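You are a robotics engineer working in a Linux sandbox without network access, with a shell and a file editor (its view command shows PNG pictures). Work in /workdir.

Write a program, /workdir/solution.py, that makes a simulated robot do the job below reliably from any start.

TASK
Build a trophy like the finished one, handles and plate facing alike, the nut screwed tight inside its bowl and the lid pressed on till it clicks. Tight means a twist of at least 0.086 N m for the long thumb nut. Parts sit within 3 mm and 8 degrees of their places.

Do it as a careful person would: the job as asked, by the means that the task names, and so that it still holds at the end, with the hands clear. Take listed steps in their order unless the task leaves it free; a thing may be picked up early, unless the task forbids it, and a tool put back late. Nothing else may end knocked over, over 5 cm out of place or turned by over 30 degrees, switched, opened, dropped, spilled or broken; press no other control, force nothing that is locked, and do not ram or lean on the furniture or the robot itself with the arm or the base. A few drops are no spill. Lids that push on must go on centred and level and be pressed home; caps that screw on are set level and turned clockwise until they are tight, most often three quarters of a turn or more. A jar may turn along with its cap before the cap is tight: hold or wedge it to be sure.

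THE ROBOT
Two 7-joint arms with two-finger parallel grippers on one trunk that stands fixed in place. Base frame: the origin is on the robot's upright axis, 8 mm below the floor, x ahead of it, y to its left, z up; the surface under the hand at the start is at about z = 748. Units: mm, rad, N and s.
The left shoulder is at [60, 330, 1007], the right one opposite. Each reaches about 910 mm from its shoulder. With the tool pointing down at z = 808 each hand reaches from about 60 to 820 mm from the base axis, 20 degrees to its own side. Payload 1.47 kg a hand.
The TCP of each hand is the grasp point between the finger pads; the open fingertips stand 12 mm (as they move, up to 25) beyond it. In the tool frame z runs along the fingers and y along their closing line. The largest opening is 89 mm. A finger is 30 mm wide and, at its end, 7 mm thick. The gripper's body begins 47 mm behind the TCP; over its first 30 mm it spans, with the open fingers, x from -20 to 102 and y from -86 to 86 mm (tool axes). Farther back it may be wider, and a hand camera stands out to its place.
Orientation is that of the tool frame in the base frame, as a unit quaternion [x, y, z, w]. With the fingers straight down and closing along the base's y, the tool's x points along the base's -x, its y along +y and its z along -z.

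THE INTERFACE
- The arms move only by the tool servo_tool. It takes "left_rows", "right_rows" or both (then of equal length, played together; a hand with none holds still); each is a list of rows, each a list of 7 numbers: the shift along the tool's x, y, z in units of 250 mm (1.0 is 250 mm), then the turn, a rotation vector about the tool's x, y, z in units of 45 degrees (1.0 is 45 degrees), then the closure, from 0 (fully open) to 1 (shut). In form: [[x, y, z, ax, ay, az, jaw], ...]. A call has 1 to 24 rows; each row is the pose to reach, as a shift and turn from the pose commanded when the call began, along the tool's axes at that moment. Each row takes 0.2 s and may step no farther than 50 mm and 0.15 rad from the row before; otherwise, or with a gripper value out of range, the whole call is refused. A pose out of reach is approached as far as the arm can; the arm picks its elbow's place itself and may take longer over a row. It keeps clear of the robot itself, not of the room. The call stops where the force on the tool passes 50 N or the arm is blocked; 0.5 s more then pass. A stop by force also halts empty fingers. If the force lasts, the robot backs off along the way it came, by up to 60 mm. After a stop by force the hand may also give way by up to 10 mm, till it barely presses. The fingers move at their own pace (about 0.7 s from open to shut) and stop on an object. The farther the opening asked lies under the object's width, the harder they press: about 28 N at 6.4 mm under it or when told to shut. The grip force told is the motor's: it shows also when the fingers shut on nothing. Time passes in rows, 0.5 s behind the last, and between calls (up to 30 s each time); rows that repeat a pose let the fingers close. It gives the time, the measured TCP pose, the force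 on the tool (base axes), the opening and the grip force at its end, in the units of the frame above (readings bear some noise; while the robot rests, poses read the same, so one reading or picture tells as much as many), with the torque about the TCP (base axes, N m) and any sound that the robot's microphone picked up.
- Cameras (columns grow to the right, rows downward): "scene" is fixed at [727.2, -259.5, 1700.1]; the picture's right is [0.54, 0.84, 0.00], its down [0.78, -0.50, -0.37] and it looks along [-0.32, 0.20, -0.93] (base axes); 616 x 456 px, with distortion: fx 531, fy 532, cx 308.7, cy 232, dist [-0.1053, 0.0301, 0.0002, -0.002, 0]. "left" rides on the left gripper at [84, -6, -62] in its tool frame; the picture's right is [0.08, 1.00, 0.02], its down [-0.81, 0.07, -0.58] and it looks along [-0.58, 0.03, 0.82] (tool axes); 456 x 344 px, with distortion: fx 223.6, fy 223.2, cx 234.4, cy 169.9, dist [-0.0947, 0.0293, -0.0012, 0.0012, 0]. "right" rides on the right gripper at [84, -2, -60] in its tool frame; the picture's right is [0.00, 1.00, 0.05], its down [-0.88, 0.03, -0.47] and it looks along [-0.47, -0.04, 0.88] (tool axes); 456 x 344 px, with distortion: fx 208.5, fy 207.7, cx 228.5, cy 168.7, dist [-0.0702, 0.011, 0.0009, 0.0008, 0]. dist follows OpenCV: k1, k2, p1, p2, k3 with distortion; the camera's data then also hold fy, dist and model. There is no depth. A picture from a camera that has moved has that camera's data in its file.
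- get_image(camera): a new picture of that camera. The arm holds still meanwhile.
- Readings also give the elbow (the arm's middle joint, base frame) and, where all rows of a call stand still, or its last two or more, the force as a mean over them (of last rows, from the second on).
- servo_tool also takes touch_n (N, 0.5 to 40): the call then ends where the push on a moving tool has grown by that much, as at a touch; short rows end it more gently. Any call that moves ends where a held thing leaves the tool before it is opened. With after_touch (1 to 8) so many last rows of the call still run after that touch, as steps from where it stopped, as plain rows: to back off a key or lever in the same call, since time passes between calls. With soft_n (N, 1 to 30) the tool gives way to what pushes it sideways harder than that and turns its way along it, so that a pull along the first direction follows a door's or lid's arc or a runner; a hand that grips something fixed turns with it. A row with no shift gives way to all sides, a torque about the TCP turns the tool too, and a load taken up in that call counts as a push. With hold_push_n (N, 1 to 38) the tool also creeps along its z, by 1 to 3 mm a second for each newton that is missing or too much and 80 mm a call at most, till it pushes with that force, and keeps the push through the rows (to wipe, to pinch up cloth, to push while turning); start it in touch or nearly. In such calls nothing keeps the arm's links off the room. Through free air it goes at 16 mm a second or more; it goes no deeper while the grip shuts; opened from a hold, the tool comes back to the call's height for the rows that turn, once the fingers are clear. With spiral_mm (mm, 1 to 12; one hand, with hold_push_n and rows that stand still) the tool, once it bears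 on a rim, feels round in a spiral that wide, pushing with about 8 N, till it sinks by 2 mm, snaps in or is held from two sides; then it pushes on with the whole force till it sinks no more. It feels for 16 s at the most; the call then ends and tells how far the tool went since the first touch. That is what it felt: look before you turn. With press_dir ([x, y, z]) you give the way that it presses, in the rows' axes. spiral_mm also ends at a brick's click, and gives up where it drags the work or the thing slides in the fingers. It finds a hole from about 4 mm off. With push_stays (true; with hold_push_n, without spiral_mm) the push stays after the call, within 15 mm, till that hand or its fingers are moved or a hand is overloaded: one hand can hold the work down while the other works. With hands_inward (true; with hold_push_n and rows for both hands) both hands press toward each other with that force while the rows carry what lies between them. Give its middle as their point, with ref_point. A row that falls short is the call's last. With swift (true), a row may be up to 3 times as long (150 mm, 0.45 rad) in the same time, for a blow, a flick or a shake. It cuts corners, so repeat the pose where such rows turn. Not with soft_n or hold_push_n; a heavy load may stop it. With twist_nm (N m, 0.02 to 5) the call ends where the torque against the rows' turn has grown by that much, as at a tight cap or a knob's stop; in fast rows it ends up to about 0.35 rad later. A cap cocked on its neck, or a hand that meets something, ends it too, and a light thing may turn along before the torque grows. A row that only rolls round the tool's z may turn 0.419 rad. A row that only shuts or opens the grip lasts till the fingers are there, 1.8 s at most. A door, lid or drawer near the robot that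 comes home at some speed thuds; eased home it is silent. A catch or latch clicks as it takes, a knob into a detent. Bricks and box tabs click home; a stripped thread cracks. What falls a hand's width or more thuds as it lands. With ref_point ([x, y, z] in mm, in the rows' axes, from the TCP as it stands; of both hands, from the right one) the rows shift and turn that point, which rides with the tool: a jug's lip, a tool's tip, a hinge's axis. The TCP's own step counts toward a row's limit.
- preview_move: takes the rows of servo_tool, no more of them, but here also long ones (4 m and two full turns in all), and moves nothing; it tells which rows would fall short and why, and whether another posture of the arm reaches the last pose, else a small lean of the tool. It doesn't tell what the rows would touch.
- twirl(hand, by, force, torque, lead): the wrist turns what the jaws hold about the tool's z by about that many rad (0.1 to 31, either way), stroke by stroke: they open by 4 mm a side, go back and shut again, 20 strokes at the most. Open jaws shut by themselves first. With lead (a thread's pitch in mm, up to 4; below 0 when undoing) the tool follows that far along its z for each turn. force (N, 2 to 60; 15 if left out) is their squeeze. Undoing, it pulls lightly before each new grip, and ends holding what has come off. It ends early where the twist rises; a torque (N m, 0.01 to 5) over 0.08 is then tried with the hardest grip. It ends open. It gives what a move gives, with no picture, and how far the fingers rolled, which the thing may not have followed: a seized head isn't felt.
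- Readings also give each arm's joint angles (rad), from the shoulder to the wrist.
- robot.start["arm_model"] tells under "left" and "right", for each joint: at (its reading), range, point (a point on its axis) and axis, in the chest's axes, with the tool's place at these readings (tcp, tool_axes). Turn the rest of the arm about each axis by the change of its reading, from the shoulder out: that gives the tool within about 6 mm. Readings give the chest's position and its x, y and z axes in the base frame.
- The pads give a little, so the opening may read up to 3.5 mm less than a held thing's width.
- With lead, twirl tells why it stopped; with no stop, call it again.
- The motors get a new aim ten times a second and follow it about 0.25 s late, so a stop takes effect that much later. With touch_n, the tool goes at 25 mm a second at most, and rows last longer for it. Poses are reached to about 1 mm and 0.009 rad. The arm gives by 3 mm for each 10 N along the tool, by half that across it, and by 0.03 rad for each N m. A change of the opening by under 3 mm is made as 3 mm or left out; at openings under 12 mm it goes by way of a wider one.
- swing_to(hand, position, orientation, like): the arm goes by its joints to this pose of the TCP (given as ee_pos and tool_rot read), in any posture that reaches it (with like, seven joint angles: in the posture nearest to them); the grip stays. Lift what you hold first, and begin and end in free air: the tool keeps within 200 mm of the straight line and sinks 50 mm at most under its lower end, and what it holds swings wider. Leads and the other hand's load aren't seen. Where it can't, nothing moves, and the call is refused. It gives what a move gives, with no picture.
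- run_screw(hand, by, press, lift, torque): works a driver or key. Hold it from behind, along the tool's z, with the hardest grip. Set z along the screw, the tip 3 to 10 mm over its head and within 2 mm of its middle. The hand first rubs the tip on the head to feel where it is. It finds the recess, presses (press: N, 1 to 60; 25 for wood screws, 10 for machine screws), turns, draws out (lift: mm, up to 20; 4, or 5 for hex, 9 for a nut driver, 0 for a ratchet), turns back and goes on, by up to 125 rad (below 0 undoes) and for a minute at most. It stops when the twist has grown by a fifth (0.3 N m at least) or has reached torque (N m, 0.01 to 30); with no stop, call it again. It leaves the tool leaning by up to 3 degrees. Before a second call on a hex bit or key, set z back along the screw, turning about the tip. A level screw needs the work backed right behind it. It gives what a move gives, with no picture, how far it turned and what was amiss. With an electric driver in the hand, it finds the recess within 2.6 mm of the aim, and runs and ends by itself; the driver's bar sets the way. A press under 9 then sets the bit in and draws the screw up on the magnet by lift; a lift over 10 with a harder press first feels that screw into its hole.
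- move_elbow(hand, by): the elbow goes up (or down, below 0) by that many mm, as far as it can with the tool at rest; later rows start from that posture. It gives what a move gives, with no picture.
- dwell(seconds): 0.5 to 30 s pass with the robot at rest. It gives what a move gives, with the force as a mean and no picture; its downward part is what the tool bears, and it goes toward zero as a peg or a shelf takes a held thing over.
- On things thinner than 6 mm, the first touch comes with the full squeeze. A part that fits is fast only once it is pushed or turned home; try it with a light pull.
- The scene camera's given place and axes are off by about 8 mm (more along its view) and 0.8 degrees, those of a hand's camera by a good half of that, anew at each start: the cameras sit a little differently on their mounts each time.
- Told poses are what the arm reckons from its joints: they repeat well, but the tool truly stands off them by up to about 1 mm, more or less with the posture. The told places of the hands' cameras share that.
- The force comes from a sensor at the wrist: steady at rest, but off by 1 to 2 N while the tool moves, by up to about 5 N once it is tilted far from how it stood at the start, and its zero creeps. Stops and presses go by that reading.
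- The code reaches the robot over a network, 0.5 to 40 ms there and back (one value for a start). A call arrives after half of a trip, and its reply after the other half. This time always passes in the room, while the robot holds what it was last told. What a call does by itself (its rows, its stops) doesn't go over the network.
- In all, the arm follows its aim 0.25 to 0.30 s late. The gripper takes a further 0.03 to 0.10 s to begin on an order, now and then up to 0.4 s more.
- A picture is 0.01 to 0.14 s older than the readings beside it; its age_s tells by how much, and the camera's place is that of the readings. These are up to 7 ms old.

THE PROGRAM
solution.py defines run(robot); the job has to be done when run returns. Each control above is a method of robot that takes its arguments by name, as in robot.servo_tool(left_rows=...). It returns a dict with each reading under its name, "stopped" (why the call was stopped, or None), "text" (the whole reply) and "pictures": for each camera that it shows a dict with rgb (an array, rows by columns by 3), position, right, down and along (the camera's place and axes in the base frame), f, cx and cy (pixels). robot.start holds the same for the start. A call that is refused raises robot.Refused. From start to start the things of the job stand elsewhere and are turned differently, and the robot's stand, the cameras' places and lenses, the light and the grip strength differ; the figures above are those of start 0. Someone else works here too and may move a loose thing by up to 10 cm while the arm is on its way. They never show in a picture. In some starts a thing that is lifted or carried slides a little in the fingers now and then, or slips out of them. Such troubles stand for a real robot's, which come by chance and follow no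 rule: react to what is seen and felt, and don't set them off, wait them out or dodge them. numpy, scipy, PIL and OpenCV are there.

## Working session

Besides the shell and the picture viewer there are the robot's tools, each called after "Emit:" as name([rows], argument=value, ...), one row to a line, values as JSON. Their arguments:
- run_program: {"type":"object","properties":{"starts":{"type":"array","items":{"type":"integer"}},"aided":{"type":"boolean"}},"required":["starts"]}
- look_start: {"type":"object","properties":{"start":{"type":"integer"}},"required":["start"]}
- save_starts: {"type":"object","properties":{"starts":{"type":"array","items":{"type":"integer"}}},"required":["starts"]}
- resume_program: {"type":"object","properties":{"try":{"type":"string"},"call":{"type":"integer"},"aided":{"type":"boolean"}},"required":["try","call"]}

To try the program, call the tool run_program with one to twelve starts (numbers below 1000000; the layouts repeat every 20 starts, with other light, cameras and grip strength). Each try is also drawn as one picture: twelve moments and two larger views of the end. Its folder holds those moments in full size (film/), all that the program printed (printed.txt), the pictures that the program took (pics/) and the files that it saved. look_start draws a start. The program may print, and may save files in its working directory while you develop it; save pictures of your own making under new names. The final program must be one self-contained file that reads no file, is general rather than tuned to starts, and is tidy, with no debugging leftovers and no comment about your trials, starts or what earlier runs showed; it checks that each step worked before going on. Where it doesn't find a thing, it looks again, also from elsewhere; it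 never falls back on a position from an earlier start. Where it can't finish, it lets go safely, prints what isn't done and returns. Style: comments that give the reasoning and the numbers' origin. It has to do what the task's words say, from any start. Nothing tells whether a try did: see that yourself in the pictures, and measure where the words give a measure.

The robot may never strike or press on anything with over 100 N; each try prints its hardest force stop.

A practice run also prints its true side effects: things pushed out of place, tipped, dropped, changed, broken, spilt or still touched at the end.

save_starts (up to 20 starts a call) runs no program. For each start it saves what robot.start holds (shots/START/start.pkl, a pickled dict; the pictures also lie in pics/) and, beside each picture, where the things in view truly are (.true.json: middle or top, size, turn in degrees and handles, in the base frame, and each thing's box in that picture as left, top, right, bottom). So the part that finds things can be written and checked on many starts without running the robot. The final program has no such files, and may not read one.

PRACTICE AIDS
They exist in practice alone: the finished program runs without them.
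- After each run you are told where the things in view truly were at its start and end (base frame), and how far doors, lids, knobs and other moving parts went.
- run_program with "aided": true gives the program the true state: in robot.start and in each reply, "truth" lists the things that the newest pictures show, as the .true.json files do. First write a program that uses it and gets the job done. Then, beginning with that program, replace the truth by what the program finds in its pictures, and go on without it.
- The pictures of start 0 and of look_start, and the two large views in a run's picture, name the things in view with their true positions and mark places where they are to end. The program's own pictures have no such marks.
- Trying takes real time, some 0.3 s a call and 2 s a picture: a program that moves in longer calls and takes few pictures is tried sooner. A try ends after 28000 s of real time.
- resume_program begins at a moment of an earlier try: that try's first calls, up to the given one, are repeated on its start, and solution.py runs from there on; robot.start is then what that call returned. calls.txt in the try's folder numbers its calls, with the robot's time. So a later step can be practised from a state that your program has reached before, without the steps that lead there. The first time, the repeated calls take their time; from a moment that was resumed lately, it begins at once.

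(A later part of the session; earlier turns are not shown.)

```bash
cd /workdir && cat dev/p3_find.py dev/p4_arm.py
```

```text
# --------------------------------------------------------------------- the bench

NOMINAL_TABLE = 745.0      # the robot stands up to about 15 mm higher or lower than this
SEEN = 0.4                 # real things get a support of 0.45 to 0.9, look-alikes up to 0.4
DISTINCT = ["bowl", "lid", "plinth", "column", "collar", "stem", "plate", "nut"]
SHARP = ["bowl", "plinth", "column", "collar"]     # their edges are fit to calibrate by


class Setback(Exception):
    """A step didn't work out."""


def grid(step, height):
    """Points all over the part of the table that the arms can reach."""
    return np.stack(np.broadcast_arrays(np.arange(200, 850, step)[:, None],
                                        np.arange(-750, 750, step), height), -1).astype(float)


def aim_camera(view):
    """Corrects a camera's told place roughly, by where it sees its own open fingers."""
    steps = np.arange(-16.0, 17)
    shifts = box(steps, steps, 2 * steps)          # the error is largest along the view
    matched, shown = view.scan(OpenFingers, view.tool, shifts @ view.camera[:3, :3].T, view.framed)[:, 0]
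    view.arm.mount = view.arm.mount @ pose(-shifts[(matched / (shown + 100)).argmax()])


def calibrate(fingers, views, things):
    """Fits both cameras' mounts, the things' places and their common height all at once:
    the fingers fix where a camera sits, and views from all sides fix where it looks.
    Returns by how much the things, and so the table, rose."""
    arms = [view.arm for view in fingers]
    give = np.array(([5] * 3 + [0.006] * 3) * 2 + [10] + [10, 10, 0.2] * len(things))
    total = np.zeros(len(give))
    for reach in (6, 4, 3, 2, 2):
        normal, pull = np.diag(give ** -2), -total * give ** -2
        sights = [(view, None) for view in fingers] + [
            (view, k) for k, thing in enumerate(things) for view in seeing(views, thing.middle, 12)]
        for view, k in sights:
            columns = [6 * arms.index(view.arm) + axis for axis in range(6)]
            if k is None:
                points, gain, offsets, _ = evidence(view, OpenFingers, view.tool, reach, (), view.framed)
                terms, weight = -twist_terms(points, gain, view.camera), 10
            else:
                points, gain, offsets, _ = evidence(view, things[k].shape, things[k].pose, reach)
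                own = twist_terms(points, gain, pose(things[k].middle))[:, (2, 0, 1, 5)]
                terms, weight = np.hstack([-twist_terms(points, gain, view.camera), own]), 1
                columns += [12, 13 + 3 * k, 14 + 3 * k, 15 + 3 * k]
            normal[np.ix_(columns, columns)] += weight * terms.T @ terms
            pull[columns] += weight * terms.T @ offsets
        step = np.linalg.solve(normal, pull)
        total += step
        for arm, change in zip(arms, step[:12].reshape(2, 6)):
            arm.mount = nudged(arm.mount, arm.mount, change)
        for thing, (x, y, yaw) in zip(things, step[13:].reshape(-1, 3)):
            thing.pose = nudged(thing.pose, pose(thing.middle), (x, y, step[12], 0, 0, yaw))
    return total[12]


def bore(view, nut, height):
    """How much an end of a lying nut varies from left to right: the bore is dark with a
    gleam in it, while the closed end is plain."""
    rows = moved(nut.pose, height * Z) + np.arange(-4.0, 1.1, 0.5)[:, None, None] * Z
    across = np.outer(np.arange(-4.0, 5), unit(np.cross(Z, nut.pose[:3, 2])))
    return np.nan_to_num(colours(view, rows + across).mean(2)).std(1).max()


def lettering(view, plate, side):
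    """How busy a face of the plate is along its lines: letters, or else a smooth mirror."""
    lines = box(np.arange(-20.0, 21), (1.5 * side,), np.arange(8.0, 25)).reshape(41, -1, 3)
    lightness = np.nan_to_num(colours(view, moved(plate.pose, lines))[..., 0])
    return np.median(abs(np.diff(lightness, axis=0)).mean(1))


class Bench:
    """The table and the things on it, as the pictures show them."""

    def __init__(self, fingers, views):
        self.table, self.trays, self.parts, self.base = NOMINAL_TABLE, [], [], None
        for view in fingers:
            aim_camera(view)
            spots = grid(12, self.table)[20:45].reshape(-1, 3)       # mostly bare wood
            view.arm.wood = view.arm.wood + typical(np.vstack([
                colours(other, spots) for other in views if other.arm is view.arm]))
        self.find_trays(views, np.arange(-21.0, 22, 3))
        self.table = np.mean([tray.pose[2, 3] for tray in self.trays])
        self.table += calibrate(fingers, views, self.settle(self.trays))
        models = search("finished trophy", views, grid(3, self.table).reshape(-1, 3), [pose()])
        self.keep_out = [Thing("keep-out", it.pose) for it in models[:1] if it.support > 0.35]
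        self.take_stock(views, [name for name, _ in PLACES])
        sharp = [part for part in self.parts if part.name in SHARP]
        self.table += calibrate(fingers, views, [self.base] + sharp)
        for thing in self.settle(self.trays + self.parts):
            fit(thing, seeing(views, thing.middle, 8))

    def others(self, without=None):
        return [thing for thing in self.trays + self.keep_out + [self.base] + self.parts
                if thing is not without]

    def named(self, name):
        return [part for part in self.parts if part.name == name]

    def forget(self, name):
        """Without the base, nothing else is trusted either."""
        self.parts = [part for part in self.parts if name not in (part.name, "base")]

    def find_trays(self, views, heights):
        """The reddest and the bluest patch give the trays, and their rims the exact places."""
        spots, steps = grid(4, self.table), np.arange(-21.0, 22, 3)
        mosaic = np.nan_to_num(typical([colours(view, spots) for view in views]))
        trays = []
        for hue in ((1, -1, 0), (-1, 0, 1)):
            tint = mosaic @ hue - cv2.blur(mosaic @ hue, (30, 30)).max() / 2
            patches = cv2.connectedComponents(np.uint8(tint > 0))[1]
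            patch = spots[patches == np.bincount(patches.ravel(), tint.ravel()).argmax()]
            middle = (*cv2.minAreaRect(np.float32(patch[:, :2]))[0], self.table)
            trays += search("tray", views, middle + box(steps, steps, heights),
                            resting_poses("tray"), give=UPRIGHT if heights.any() else RESTING)[:1]
        if all(tray.support < SEEN for tray in trays):
            raise Setback("the trays can't be found")
        self.trays = trays

    def floor(self, points):
        """The points, moved up or down onto the table, a tray's floor or the base."""
        points = points * (X + Y) + self.table * Z
        levels = [(tray, (103, 83), TRAY_FLOOR) for tray in self.trays]
        if self.base:
            levels.append((self.base, (45, 55), BASE_TOP))
        for thing, half_size, height in levels:
            inside = (abs(moved(inv(thing.pose), points))[..., :2] < half_size).all(-1)
            points[inside, 2] = self.table + height
        return points

    def settle(self, things):
        for thing in things:
            if thing in self.trays:
                thing.pose[2, 3] = self.table
            else:
                thing.pose[2, 3] += self.floor(thing.middle)[2] - thing.corners[:, 2].min()
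        return things

    def take_stock(self, views, names, fallen=()):
        """Finds the base and the named parts, the most distinct ones first."""
        spots = self.floor(grid(3, self.table).reshape(-1, 3))
        spots = spots[np.min([norm(spots - tray.middle, axis=1) for tray in self.trays], 0) < 350]
        for thing in self.keep_out:
            spots = spots[thing.distance(spots + Z) > 0]
        if not self.base or fit(self.base, seeing(views, self.base.middle, 8)).support < SEEN:
            found = search("base", views, spots * (X + Y) + self.table * Z, resting_poses("base"),
                           self.trays + self.keep_out)
            if not found or found[0].support < 0.3:           # parts on it hide some of it
                raise Setback("the base can't be found")
            self.base = self.base or found[0]
            self.base.pose = found[0].pose
        self.parts, self.felt = [], []             # felt: where fingers met something unseen
        for name in sorted(names, key=DISTINCT.index):
            self.parts += self.find_part(name, views, self.floor(spots), name in fallen)

    def find_part(self, name, views, spots, fallen):
        """A list of the one best match or of none. A part that fell may be propped up."""
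        others, rests = self.others(), resting_poses(name, fallen or name == "nut")
        found = search(name, views, spots, rests, others)
        for part in search(name, views, spots + 5 * Z, rests, others, PROPPED) if fallen else ():
            part.support -= 0.1                    # what its freedom alone gains
            found.append(part)
        trace("stock", name, *sorted(found, key=lambda part: -part.support)[:2])
        found = [part for part in found if part.support > SEEN
                 and all(other.distance(part.middle[None]) > 0 for other in others)]
        if not found:
            return []
        part = max(found, key=lambda part: part.support)
        if part.upright:                           # the search makes little of handles and star
            part = fit_turned(name, part.pose, seeing(views, part.middle, 8), RESTING, others)
        return [part]

    def map_surface(self, views):
        """Edges that no known thing explains are clutter; smooth wood is room to put things."""
        spots = self.floor(grid(2.5, self.table))
        samples = []
        for view in views:
            pixels = view.project(spots + 5 * Z)
            rough = lookup(norm(np.dstack(view.slopes), axis=2), pixels)
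            seen = lookup(view.uncovered(self.others()), pixels)
            samples.append(np.where(seen[..., None], np.dstack([rough, colours(view, spots)]), np.nan))
        rough, red, green, blue = np.nan_to_num(typical(samples), nan=-9).transpose(2, 0, 1)
        self.clutter = spots[rough > 0.06] + 14 * Z           # as high as the trays' pegs
        bare = (rough < 0.05) & (abs(green) < 0.35) & (abs(red - blue) < 0.2)
        room = 2.5 * cv2.distanceTransform(cv2.medianBlur(np.uint8(bare), 5), cv2.DIST_L2, 5)
        self.bare = np.dstack([spots, room])[::4, ::4].reshape(-1, 4)

    def obstacles(self, without=None):
        return np.vstack([moved(thing.pose, thing.shape.skin) for thing in self.others(without)]
                         + self.felt)


# ---------------------------------------------------------------------- the arms

# A swing may sink by 50 mm, and still has to pass over a 218 mm trophy.
CRUISE = NOMINAL_TABLE + 305


def tool_pose(position, yaw, tilt=0.0):
    """Fingers down and the camera toward yaw; a tilt above 0 then raises the camera."""
    return pose(position) @ turn(yaw * Z) @ turn(np.pi * X) @ turn(tilt * Y)


def raised(at, height):
    return pose(height * Z) @ at


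def between(start, end, step):
    """Poses on the way from start to end, no more than step mm and 0.12 rad apart."""
    change = inv(start) @ end
    shift, twist = change[:3, 3], turn_of(change)
    count = 1 + int(max(norm(shift) / step, norm(twist) / 0.12))
    return [start @ pose(shift * k / count) @ turn(twist * k / count) for k in range(1, count + 1)]


# Behind the fingers, as the other hand's camera shows it: the gripper's body, its cable
# plug, the camera, its strut and the wrist.
HAND = [np.vstack([box((-27, 27), (-46, 46), (-47,)), box((-38, 38), (-54, 54), (-160,))]),
        box((-62, -30), (-25, 25), (-128, -86)),
        slab([(69, -64), (102, -47), (128, -95), (90, -115)], 52),
        box((30, 115), (-22, 22), (-132, -100)),
        revolved([(55, -300), (55, -160)], 8)]


@functools.cache
def hand_shape(opening, width, lift):
    """The space that the hand sweeps as it closes to a width and as it is lifted."""
    fingers = map(np.vstack, zip(finger_pieces(opening), finger_pieces(width)))
    return Shape([np.vstack([piece, piece + lift]) for piece in [*fingers, *HAND]])


def room(at, points, opening=OPEN, width=OPEN):
    """The gap between the points and a hand that comes straight down to this pose."""
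    shape = hand_shape(opening, width, tuple(np.round(50 * at[2, :3]) * 5))
    points = moved(inv(at), points)
    near = ((points > shape.corners.min(0) - 30) & (points < shape.corners.max(0) + 30)).all(1)
    return shape.distance(points[near]).min(initial=30)


class Arm:
    """One arm with its gripper and its camera."""

    def __init__(self, robot, hand):
        self.robot, self.hand, self.reading = robot, hand, robot.start
        self.side = 1 if hand == "left" else -1
        model = robot.start["arm_model"][hand]
        chest = pose(robot.start["chest position"], np.transpose(robot.start["chest axes"]))
        self.points, self.axes = moved(chest, model["point"]), model["axis"] @ chest[:3, :3].T
        self.model_angles, self.ranges = np.array(model["at"]), np.array(model["range"])
        self.model_tool = chest @ pose(model["tcp"], np.transpose(model["tool_axes"]))
        self.ranges[3] = 0.4, 2.9              # the elbow: from straight to tightly folded
        self.aim, self.opening = self.tool, OPEN       # rows count from the commanded pose
        self.told_mount = self.mount = inv(self.tool) @ told_pose(robot.start["pictures"][hand])
        self.wood, self.shunned, self.heard_click = np.zeros(3), [], False

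    def read(self, name):
        return np.array(self.reading[f"{self.hand}_{name}"])

    @property
    def tool(self):
        return pose(self.read("ee_pos"), Rotation.from_quat(self.read("tool_rot")).as_matrix())

    @property
    def width(self):
        return float(self.read("grip_width"))

    def picture(self):
        return self.robot.get_image(camera=self.hand)["pictures"][self.hand]

    def view(self):
        return View(self.picture(), self, self.width)

    def forward(self, angles):
        """The tool's pose, and the joints' points and axes."""
        chain, points, axes = pose(), [], []
        for point, axis, change in zip(self.points, self.axes, angles - self.model_angles):
            points.append(moved(chain, point))
            axes.append(chain[:3, :3] @ axis)
            joint = turn(axis * change)
            joint[:3, 3] = point - joint[:3, :3] @ point
            chain = chain @ joint
        return chain @ self.model_tool, np.array(points), np.array(axes)

    def posture(self, at):
        """Joint angles for a pose, elbow up and 0.2 rad inside their ranges, or None."""
        wrist, shoulder = moved(at, -247 * Z), self.points[0]
        # The arm is 725 mm long up to the wrist, which must also clear the other shoulder.
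        if norm(wrist - shoulder) > 725 or norm(wrist[:2] - shoulder[:2] * (1, -1)) < 220:
            return None
        bearing = heading(wrist - shoulder)
        roll = wrapped(heading(at[:3, 1]) + np.pi / 2 - bearing)
        angles = np.array([bearing * self.axes[0, 2], 0, 0, 1.9, 0, 1.2, self.side * roll])
        freedom = np.array([1, 1, 0.15, 1, 1, 1, 1])   # the third joint would lower the elbow
        for _ in range(25):
            tool, points, axes = self.forward(angles)
            error = np.r_[(at - tool)[:3, 3] / 300, turn_of(at @ inv(tool))]
            if abs(error).max() < 2e-3:
                return angles
            effect = np.c_[np.cross(axes, tool[:3, 3] - points) / 300, axes].T * freedom
            step = freedom * (effect.T @ np.linalg.solve(effect @ effect.T + 1e-3 * np.eye(6), error))
            angles = np.clip(angles + step / max(1, abs(step).max() / 0.4),
                             self.ranges[:, 0] + 0.2, self.ranges[:, 1] - 0.2)
        return None

    def reaches(self, *poses):
        """Whether the joints allow these poses, and the robot hasn't balked at the like."""
        return not any(norm((at - other)[:2, 3]) < 80 and norm(turn_of(inv(at) @ other)) < 0.25
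                       for at in poses for other in self.shunned
                       ) and all(self.posture(at) is not None for at in poses)

    def within_reach(self, at):
        """The pose, drawn toward the shoulder as far as it must be."""
        inward = unit((self.points[0] - at[:3, 3]) * (X + Y))
        for pull in range(0, 300, 15):
            if self.posture(pose(pull * inward) @ at) is not None:
                return pose(pull * inward) @ at
        return at

    def climb(self, at, height):
        """The way up from a pose to a height."""
        rise = max(height - at[2, 3], 0)
        return [at] + [self.within_reach(step) for step in between(at, raised(at, rise), 40)]

    def command(self, control, **arguments):
        """Calls one of the robot's controls. Returns why it stopped early, or no words."""
        try:
            self.reading = control(**arguments)
        except self.robot.Refused as refusal:
            raise Setback(refusal) from refusal
        self.heard_click |= "heard: snap" in self.reading["text"]
        return self.reading["stopped"] or ""

    def servo(self, poses, **options):
        """One call with a row for each pose. Returns whether a touch ended it."""
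        start = self.aim
        rows = np.array([[*change[:3, 3] / 250, *turn_of(change) / rad(45), 1 - self.opening / OPEN]
                         for change in inv(start) @ np.array(poses)]).tolist()
        stopped = self.command(self.robot.servo_tool, **{f"{self.hand}_rows": rows}, **options)
        trace_call(self, poses[-1], options)
        if "row's line" in stopped:            # after a touch the aim stays on the line
            way = unit((poses[-1] - start)[:3, 3])
            self.aim = pose(way * (way @ (self.tool - start)[:3, 3])) @ start
            return True
        self.aim = self.tool if stopped or "hold_push_n" in options else poses[-1]
        if stopped and ("hold_push_n" not in options or "left the tool" in stopped):
            raise Setback(stopped)
        return False

    def follow(self, way, step=40.0, **options):
        """Moves through the poses, step mm a row. Returns whether a touch ended the move."""
        for _ in range(3):
            poses = [at for ends in zip([self.aim] + way, way) for at in between(*ends, step)]
            if any(self.servo(poses[k:k + 20], **options) for k in range(0, len(poses), 20)):
                return True
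            error = inv(self.aim) @ self.tool
            if norm(error[:3, 3]) < 2.5 and norm(turn_of(error)) < 0.025:
                return False
            self.aim, way = self.tool, way[-1:]       # a push leaves the true aim elsewhere
        self.shunned += way
        raise Setback("the arm fell short of its aim")

    def lower(self, height, step):
        """Goes down to a height, or till it bears on something: a mere brush doesn't last."""
        before = np.inf
        while before - self.aim[2, 3] > 1:
            before = self.aim[2, 3]
            if not self.follow([raised(self.aim, height - before)], step, touch_n=3.5):
                return False
        return True

    def set_jaws(self, opening):
        self.opening = opening
        self.servo([self.aim])

    def push_down(self, force, poses, **options):
        self.servo(poses, hold_push_n=force, press_dir=(-self.aim[2, :3]).tolist(), **options)

    def twirl(self, turns, torque):
        """Turns a nut of 1 mm pitch clockwise, or back below 0. Returns whether its twist
        rose to the torque."""
        way, left = float(np.sign(turns)), abs(float(turns)) * 2 * np.pi
        for _ in range(5):                     # a call gets through about three turns
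            stopped = self.command(self.robot.twirl, hand=self.hand, by=way * min(left, 30),
                                   force=20, torque=torque, lead=way)
            trace_call(self, self.aim, {})
            self.aim, self.opening = self.tool, self.width
            left -= abs(self.reading["fingers rolled"])
            if stopped or left < 0.5:
                break
        return "torque asked for" in stopped

    def swing(self, at):
        angles = self.posture(at)
        self.shunned.append(at)                # unless it gets there
        stopped = self.command(
            self.robot.swing_to, hand=self.hand, position=at[:3, 3].tolist(),
            orientation=Rotation.from_matrix(at[:3, :3]).as_quat().tolist(),
            like=(self.read("joint angles") if angles is None else angles).tolist())
        trace_call(self, at, {})
        if stopped:
            self.aim = self.tool
            raise Setback(stopped)
        self.aim = self.shunned.pop()

    def travel(self, at, opening=OPEN):
        """Takes the empty hand up, over everything, and down to a pose."""
        if self.aim[2, 3] < CRUISE - 15:
            self.follow(self.climb(self.aim, CRUISE)[1:])
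        descent = self.climb(at, CRUISE)[::-1]
        self.swing(descent[0])
        if opening != self.opening or at[2, 3] < CRUISE:
            self.opening = opening
            self.follow(descent)

    def park(self):
        """Out to its own side, where the other arm never comes."""
        parked = tool_pose((300, self.side * 520, 1100), self.side * 0.6)
        if not np.allclose(self.aim, parked):
            self.travel(parked)
```

```bash
cd /workdir && cat dev/p5_plan.py dev/trace.py dev/f_dropall.py dev/f_slide.py dev/rep.py dev/tr.sh
```

```text
# ---------------------------------------------------------------- choosing a grip

# Each part's width between the pads, and how far above its foot the fingertips stay. The
# column is held high so that the palm ends above the rod, the stem by its middle bead,
# the nut by what stands out of the bowl, and the lid by its star.
GRIPS = {"plate": (3, 19), "plinth": (54, 3), "collar": (41.5, 0.8), "column": (31.5, 31),
         "stem": (21, 11), "bowl": (58, 20), "nut": (16, 27), "lid": (7, 35), "base": (6, 129)}
# The same for parts that lie, with a choice of heights. The plate is then held by its ends.
SIDE_GRIPS = {"nut": (16, (22, 5, -12)), "column": (31.5, (12,)), "stem": (22, (10,)),
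              "plate": (61, (20,))}
SLIDE = 10.0               # how far a part may slide down in the fingers unseen
HOVER = 70.0               # a part is looked at from this far above its grip, and lifted so far

# hold: the tool's pose in the part's frame; width: the part's between the pads; twin: a turn
# that leaves the part as it is; opening: the jaws' before they shut.
Grip = collections.namedtuple("Grip", "hold width")
Stance = collections.namedtuple("Stance", "merit twin opening posture")
Move = collections.namedtuple("Move", "merit arm hold width opening twin postures")


def grips(part, at):
    """The ways to hold a part that rests at a pose."""
    up = at[2, :3]
    if up[2] > 0.9:
        return list(top_grips(part.name, *GRIPS[part.name]))
    if up[2] < -0.9 and part.name == "stem":             # its wide foot is uppermost
        flipped = pose(2 * part.shape.middle) @ turn(np.pi * Y)
        return [Grip(flipped @ hold, width) for hold, width in top_grips("stem", 33, 12)]
    if abs(up[2]) < 0.5 and part.name in SIDE_GRIPS:
        return list(side_grips(part, up, *SIDE_GRIPS[part.name]))
    return []


def top_grips(name, width, height):
    """Tilted by 35 degrees, the hand lets the rod pass between its body and its camera.
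    On a low part the fingers' lower corners then do the holding, just off the floor."""
    yaws = {"plate": (0, 180), "base": (0, 180)}.get(name, (0,))
    axis, corner = (ROD if name == "base" else 0), min(height, 2)
    for yaw, tilt in itertools.product(rad(yaws), rad((0, 18, 35, -15))):
        slope = abs(np.sin(tilt))
        inset = min(15, max(height - corner, 1.1) / (slope + 1e-6))
        yield Grip(tool_pose(axis + max(height, corner + inset * slope) * Z, yaw, tilt)
                   @ pose((np.sign(tilt) * (15 - inset), 0, -fingertip(width))), width)


def side_grips(part, up, width, heights):
    """Grips on a lying part that the hand can keep as it stands the part up."""
    across, floor = unit(np.cross(Z, up)), (part.shape.corners @ up).min()
    ways, tips = np.array([Z, up, across]), box((-15, 15), (0,), (fingertip(width),))
    for height, side, tilt in itertools.product(heights, (1, -1), rad((90, 75, 55, 40))):
        hand = tool_pose(0, heading(-side * up), side * tilt)
        lowest = np.array([height, floor + (0.6 if part.name == "plate" else 2), 0])
        shift = np.linalg.solve(ways, lowest - (ways @ moved(hand, tips).T).min(1))
        yield Grip(pose(shift) @ hand, width)
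    if part.name in ("nut", "column"):
        # Hemmed in, it can still be lifted out by its ends, which stand above a tray's rim.
        length = 2 * part.shape.middle[2]
        for side, aside in itertools.product((1, -1), (0, 9, -9)):
            position = part.shape.middle + (floor + 11.5 + fingertip(length)) * up + aside * across
            yield Grip(pose(position, np.c_[-side * across, side * Z, -up]), length)


def twins(name, at):
    """The turns about its own z that leave a standing part as it is."""
    if abs(at[2, 2]) < 0.9 or name == "plate":
        return [pose()]
    return [turn(angle * Z) for angle in np.arange(0, 6.28, PERIOD.get(name, rad(7.5)))]


def stances(bench, arms, part, at, grip, rise, plays):
    """For each arm that can, its roomiest way to hold a part at a pose and rise from there,
    with the jaws wider than the part by one of the plays."""
    if moved(at @ grip.hold, np.vstack(HAND))[:, 2].min() < bench.table + 15:
        return {}
    points, clutter = (cloud[norm((cloud - at[:3, 3])[:, :2], axis=1) < reach]
                       for cloud, reach in ((bench.obstacles(part), 400), (bench.clutter, 80)))
    floor = moved(at, part.shape.corners)[:, 2].min()
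    points[points[:, 2] < floor + 1.5] -= 6 * Z          # the tips may come near to the floor
    options, best = [], {}
    for twin, play in itertools.product(twins(part.name, at), plays):
        tool, opening = at @ twin @ grip.hold, max(grip.width + play, 14)   # jaws shun under 12
        gap = min(room(tool, points, opening, grip.width), play / 2 if len(plays) > 1 else 8)
        if gap > 1:                                      # clutter may be a mere shadow
            gap += np.clip(room(tool, clutter, opening, grip.width), -2, 2)
            options.append((gap, twin, opening, tool))
    options.sort(key=lambda option: -option[0])
    for arm in arms:
        for merit, twin, opening, tool in options:
            if arm in best and best[arm].merit > merit - 0.3:
                break
            above = arm.posture(raised(tool, rise))
            if above is not None and arm.reaches(tool):
                # The wrist's roll and the elbow should stay well inside their ranges.
                merit -= max(abs(above[6]) - 2, 0) + 4 * max(abs(above[3] - 1.6) - 0.6, 0)
                if arm not in best or merit > best[arm].merit:
                    best[arm] = Stance(merit, twin, opening, above)
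    return best


def moves(bench, arms, part, start, lift, goal, rise):
    """The ways for one hand to lift a part and lower it to a goal, the best first."""
    found = []
    for grip in grips(part, start):
        takes = stances(bench, arms, part, start, grip, lift, (16, 7))
        puts = stances(bench, list(takes), part, goal, grip, rise, (8,)) if takes else {}
        for arm, put in puts.items():
            take, tilt = takes[arm], np.arcsin((start @ grip.hold)[2, 0])
            found.append(Move(take.merit + put.merit - max(3 * tilt, -8 * tilt), arm,
                              take.twin @ grip.hold, grip.width, take.opening,
                              put.twin @ inv(take.twin), (take.posture, put.posture)))
    return sorted(found, key=lambda move: -move.merit)


def relay_plan(bench, arms, part, goal, rise):
    """A move to a pose on a bare spot, from where another move gets to the goal; or None.
    The part lies there as it does now, or else as the first other way of resting allows."""
    spots, roominess = bench.bare[:, :3], bench.bare[:, 3] - part.shape.radius
    reach = np.max([norm((spots - arm.points[0])[:, :2], axis=1) for arm in arms], 0)
    merit = np.minimum(roominess, 20) - np.maximum(reach - 600, 0) / 5
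    other = turn(rad(FALLEN[part.name][0])) if part.pose[2, 2] < -0.9 else pose()
    for _ in range(4):
        spot = spots[merit.argmax()]
        merit[norm(spots - spot, axis=1) < 60] = -np.inf
        for lean in (part.pose, other)[:2 - part.upright]:
            plans = []
            for yaw in np.arange(0, 2 * np.pi / len(twins(part.name, lean)), rad(45)):
                rest = pose(spot) @ turn(yaw * Z) @ grounded(part.shape, lean)
                first = moves(bench, arms, part, part.pose, HOVER, rest, HOVER)
                second = first and moves(bench, arms, part, rest, HOVER, goal, rise)
                if second:
                    plans.append((first[0].merit + second[0].merit, first[0], rest))
            if plans:
                return max(plans, key=lambda plan: plan[0])[1:]
    return None


def roomiest_shift(bench, thing, shifts):
    """The shift along the floor that leaves a thing most room, and the gaps on the way."""
    points, clutter = (cloud[norm(cloud - thing.pose[:3, 3], axis=1) < 160]
                       for cloud in (bench.obstacles(thing), bench.clutter - 10 * Z))
    gaps = np.array([[thing.distance(points - share * shift).min(initial=30)
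                      for share in np.linspace(0, 1, 6)] for shift in shifts])
    run_over = np.array([(thing.distance(clutter - shift) < 0).sum() for shift in shifts])
    best = (gaps[:, -1] + 3 * gaps.min(1) - run_over / 20).argmax()
    return shifts[best], gaps[best]


def sliding_plan(bench, arms, part):
    """For a hemmed-in part: an arm, the tool's pose in the part's frame that puts a corner
    of the shut fingers into its hole, and a shift that gains room; or None."""
    shift, gaps = roomiest_shift(bench, part, revolved([(15, 0), (25, 0)], 16))
    if gaps[0] > 12 or gaps[-1] < gaps[0] + 4:
        return None
    points = bench.obstacles(part)
    for slack, side, arm in itertools.product(rad((0, 45, -45, 90, -90, 135, -135)), (1, -1), arms):
        # Leaning both ways points one corner of the fingertips straight down.
        at = (tool_pose(2 * part.middle - part.pose[:3, 3], heading(-shift) + slack, rad(35))
              @ turn(side * rad(28) * X) @ pose((15, -7 * side, -fingertip(0))))
        ends = at, pose(shift) @ at, raised(at, HOVER)
        if all(room(end, points, 0, 0) > 2 for end in ends) and arm.reaches(*ends):
            return arm, inv(part.pose) @ at, shift
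    return None


def carrying_way(bench, part, move, end):
    """The lowest way to a pose on which the hand and the part pass over everything."""
    arm, points = move.arm, bench.obstacles(part)
    # Going as the joints would keeps each of them inside its range.
    arc = [arm.forward(angles)[0] for angles in np.linspace(*move.postures, 16)[1:-1]]
    lowest = max(arm.aim[2, 3], end[2, 3])
    for height in lowest + np.arange(0, 250, 25):
        level = [raised(at, height - at[2, 3]) for at in [arm.aim] + arc]
        if all(room(at, points, move.opening, move.opening) > 12
               and Thing(part.name, at @ inv(move.hold)).distance(points).min() > 10 + SLIDE
               for at in level):
            return (arm.climb(arm.aim, height)[1:] + [arm.within_reach(at) for at in level[1:]]
                    + arm.climb(end, height)[::-1])
    raise Setback("there is no free way")


# ---- development only
import time as _time, pickle as _pickle
np.set_printoptions(suppress=True,precision=1,linewidth=200)
NAMES={'marble trophy base':'base','trophy plate':'plate','trophy plinth':'plinth','trophy collar':'collar','trophy column':'column','trophy stem':'stem','trophy bowl':'bowl','long thumb nut':'nut','star lid':'lid','finished trophy':'finished trophy','red trophy parts tray':'tray','blue trophy parts tray':'tray'}
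_DEV=dict(truth=[],clock=0,n=0,shots=[],log=None,quiet=False)
def _out(s):
    if _DEV['quiet']: return
    if _DEV['log'] is None: print(s)
    else: _DEV['log'].write(s+'\n'); _DEV['log'].flush()
def _fmt(x):
    if isinstance(x,Thing):
        m=moved(x.pose,SHAPES[x.name].middle); tilt=np.degrees(np.arccos(np.clip(x.pose[2,2],-1,1))); yaw=np.degrees(heading(x.pose[:3,1]))-90
        s=f"<{x.name} {x.support:.2f} {m} y{yaw:.0f} t{tilt:.0f}"
        T=[t for t in _DEV['truth'] if NAMES.get(t['name'])==x.name]
        if T:
            t=min(T,key=lambda t:norm(m-t['centre'])); s+=f" E{m-t['centre']} t{t['tilt']}"+(f" dy{wrapped(yaw-t['yaw'],360 if x.name=='plate' else np.degrees(PERIOD[x.name])):.0f}" if x.name in PERIOD else '')
        return s+'>'
    if isinstance(x,(float,np.floating)): return f'{x:.2f}'
    return str(x)
def trace(*a): _out(f"{_DEV['clock']:.0f} #{_DEV['n']-1} "+' '.join(map(_fmt,a)))
def trace_call(arm,T,options):
    L=arm.reading; _DEV['clock']=L['clock']; M=arm.tool
    extra=[l[:110] for l in L['text'].split('\n') if not l.startswith(('left_','right_','chest','clock','left joints','right joints'))]
    _out(f"    . {L['clock']} {arm.hand[0]} {M[:3,3]} e{(M-T)[:3,3]} r{norm(turn_of(M@inv(T)))*1000:.0f} F{arm.read('ft_force')} w{arm.width} q{arm.read('joint angles')} {[k for k in options if k!='press_dir'] or ''} {extra or ''}")
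def _picture(self):
    o=self.robot.get_image(camera=self.hand); _DEV['truth']=o.get('truth') or []; _DEV['n']+=1; p=o['pictures'][self.hand]
    _DEV['shots'].append(dict(pic=dict(p,rgb=cv2.imencode('.png',p['rgb'])[1]),cam=self.hand,truth=_DEV['truth'],told=self.told_mount,mount=self.mount,wood=self.wood,width=self.width))
    return p
Arm.picture=_picture
if 'run' in globals():
    _run=run
    def run(robot):
        _DEV['log']=open('trace.txt','w'); t0=_time.time()
        try: _run(robot)
        finally: _pickle.dump(_DEV['shots'],open('views.pkl','wb')); print(f"clock {_DEV['clock']:.0f} real {_time.time()-t0:.0f} pics {_DEV['n']}")

# ---- experiment: drop every part on its way, then survey
def _thread(self,part,move,place):
    arm=move.arm; entry=entry_height(part.name)-place[2,3]
    way=carrying_way(self.bench,part,move,raised(self.bench.base.pose@place@move.twin@move.hold,entry+ABOVE))
    poses=[at for ends in zip([arm.aim]+way,way) for at in between(*ends,30)]
    k=int(_RNG.uniform(0,1)**2*len(poses)*0.9); arm.follow(poses[:k+1],30); arm.opening=max(move.width+4,12)
    trace('DROP',part.name,k,len(poses),(arm.aim@inv(move.hold))[2,3]-self.bench.table)
    self.held=None; arm.follow(poses[k:k+4],30); raise Setback('dropped')
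Builder.thread=_thread
def _run(robot):
    global _RNG
    B=Builder(robot); B.survey(); _RNG=np.random.default_rng(int(B.bench.table*1000))
    for name,place in PLACES:
        try:
            for _ in range(2): B.fetch(B.bench.named(name),place,HOVER)
        except (Setback,IndexError) as e:
            trace('SETBACK',e); B.free_hands()
    for _ in range(2):
        stops=np.add(SURVEY,next(B.elsewhere))
        for arm in B.arms:
            for x,y,yaw,tilt in stops: B.go(arm,tool_pose((x,arm.side*y,CRUISE),arm.side*rad(yaw),rad(tilt))); arm.picture()

# ---- fault injection: slides and aiming errors
_F=dict(rng=None)
_grasp,_hold=Builder.grasp,Builder.hold_of
def _g(self,part,move,lift,views=()):
    if _F['rng'] is None: _F['rng']=np.random.default_rng(int(self.bench.table*1000))
    mode=_F['mode']=_F['rng'].integers(4) if not self.arrived and part.name!='base' else -1
    s={'lid':6,'plate':6,'nut':6,'plinth':6,'bowl':7,'column':4}.get(part.name,0)*(mode in (0,1,3))
    trace('FAULT',part.name,['slide seen','slide unseen','aim off','unseen and off','none'][mode],s)
    _grasp(self,part,move._replace(hold=pose(s*Z)@move.hold),lift,views)
def _h(self,part,move,view):
    h=_hold(self,part,move,view)
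    if _F['mode'] in (1,3): h[2,3]=move.hold[2,3]
    if _F['mode'] in (2,3): a=_F['rng'].uniform(0,7); h[:2,3]+=2.2*np.array([np.cos(a),np.sin(a)])
    _F['mode']=0
    return h
Builder.grasp,Builder.hold_of=_g,_h
def rep(f,a,b):
    import glob
    f=glob.glob('/workdir/dev/'+f+'*.py')[0]; s=open(f).read(); assert s.count(a)==1,(s.count(a),a); open(f,'w').write(s.replace(a,b))
def between_marks(f,a,b,new):
    import glob
    f=glob.glob('/workdir/dev/'+f+'*.py')[0]; s=open(f).read(); i=s.index(a); j=s.index(b,i+1) if b else len(s); open(f,'w').write(s[:i]+new+s[j:])
#!/bin/sh
# tr.sh RUN : compact trace
grep -v '^    \.' /workdir/runs/$1/trace.txt | grep -vE ' (stock|base before|expected) ' | sed -E 's/ \[ *-?[0-9.]+ +-?[0-9.]+ +[0-9]{3}\.[0-9 ]\] y-?[0-9]+//g; s/ +/ /g; s/\[ /[/g; s/ t0//g' | cut -c1-${2:-170}
```

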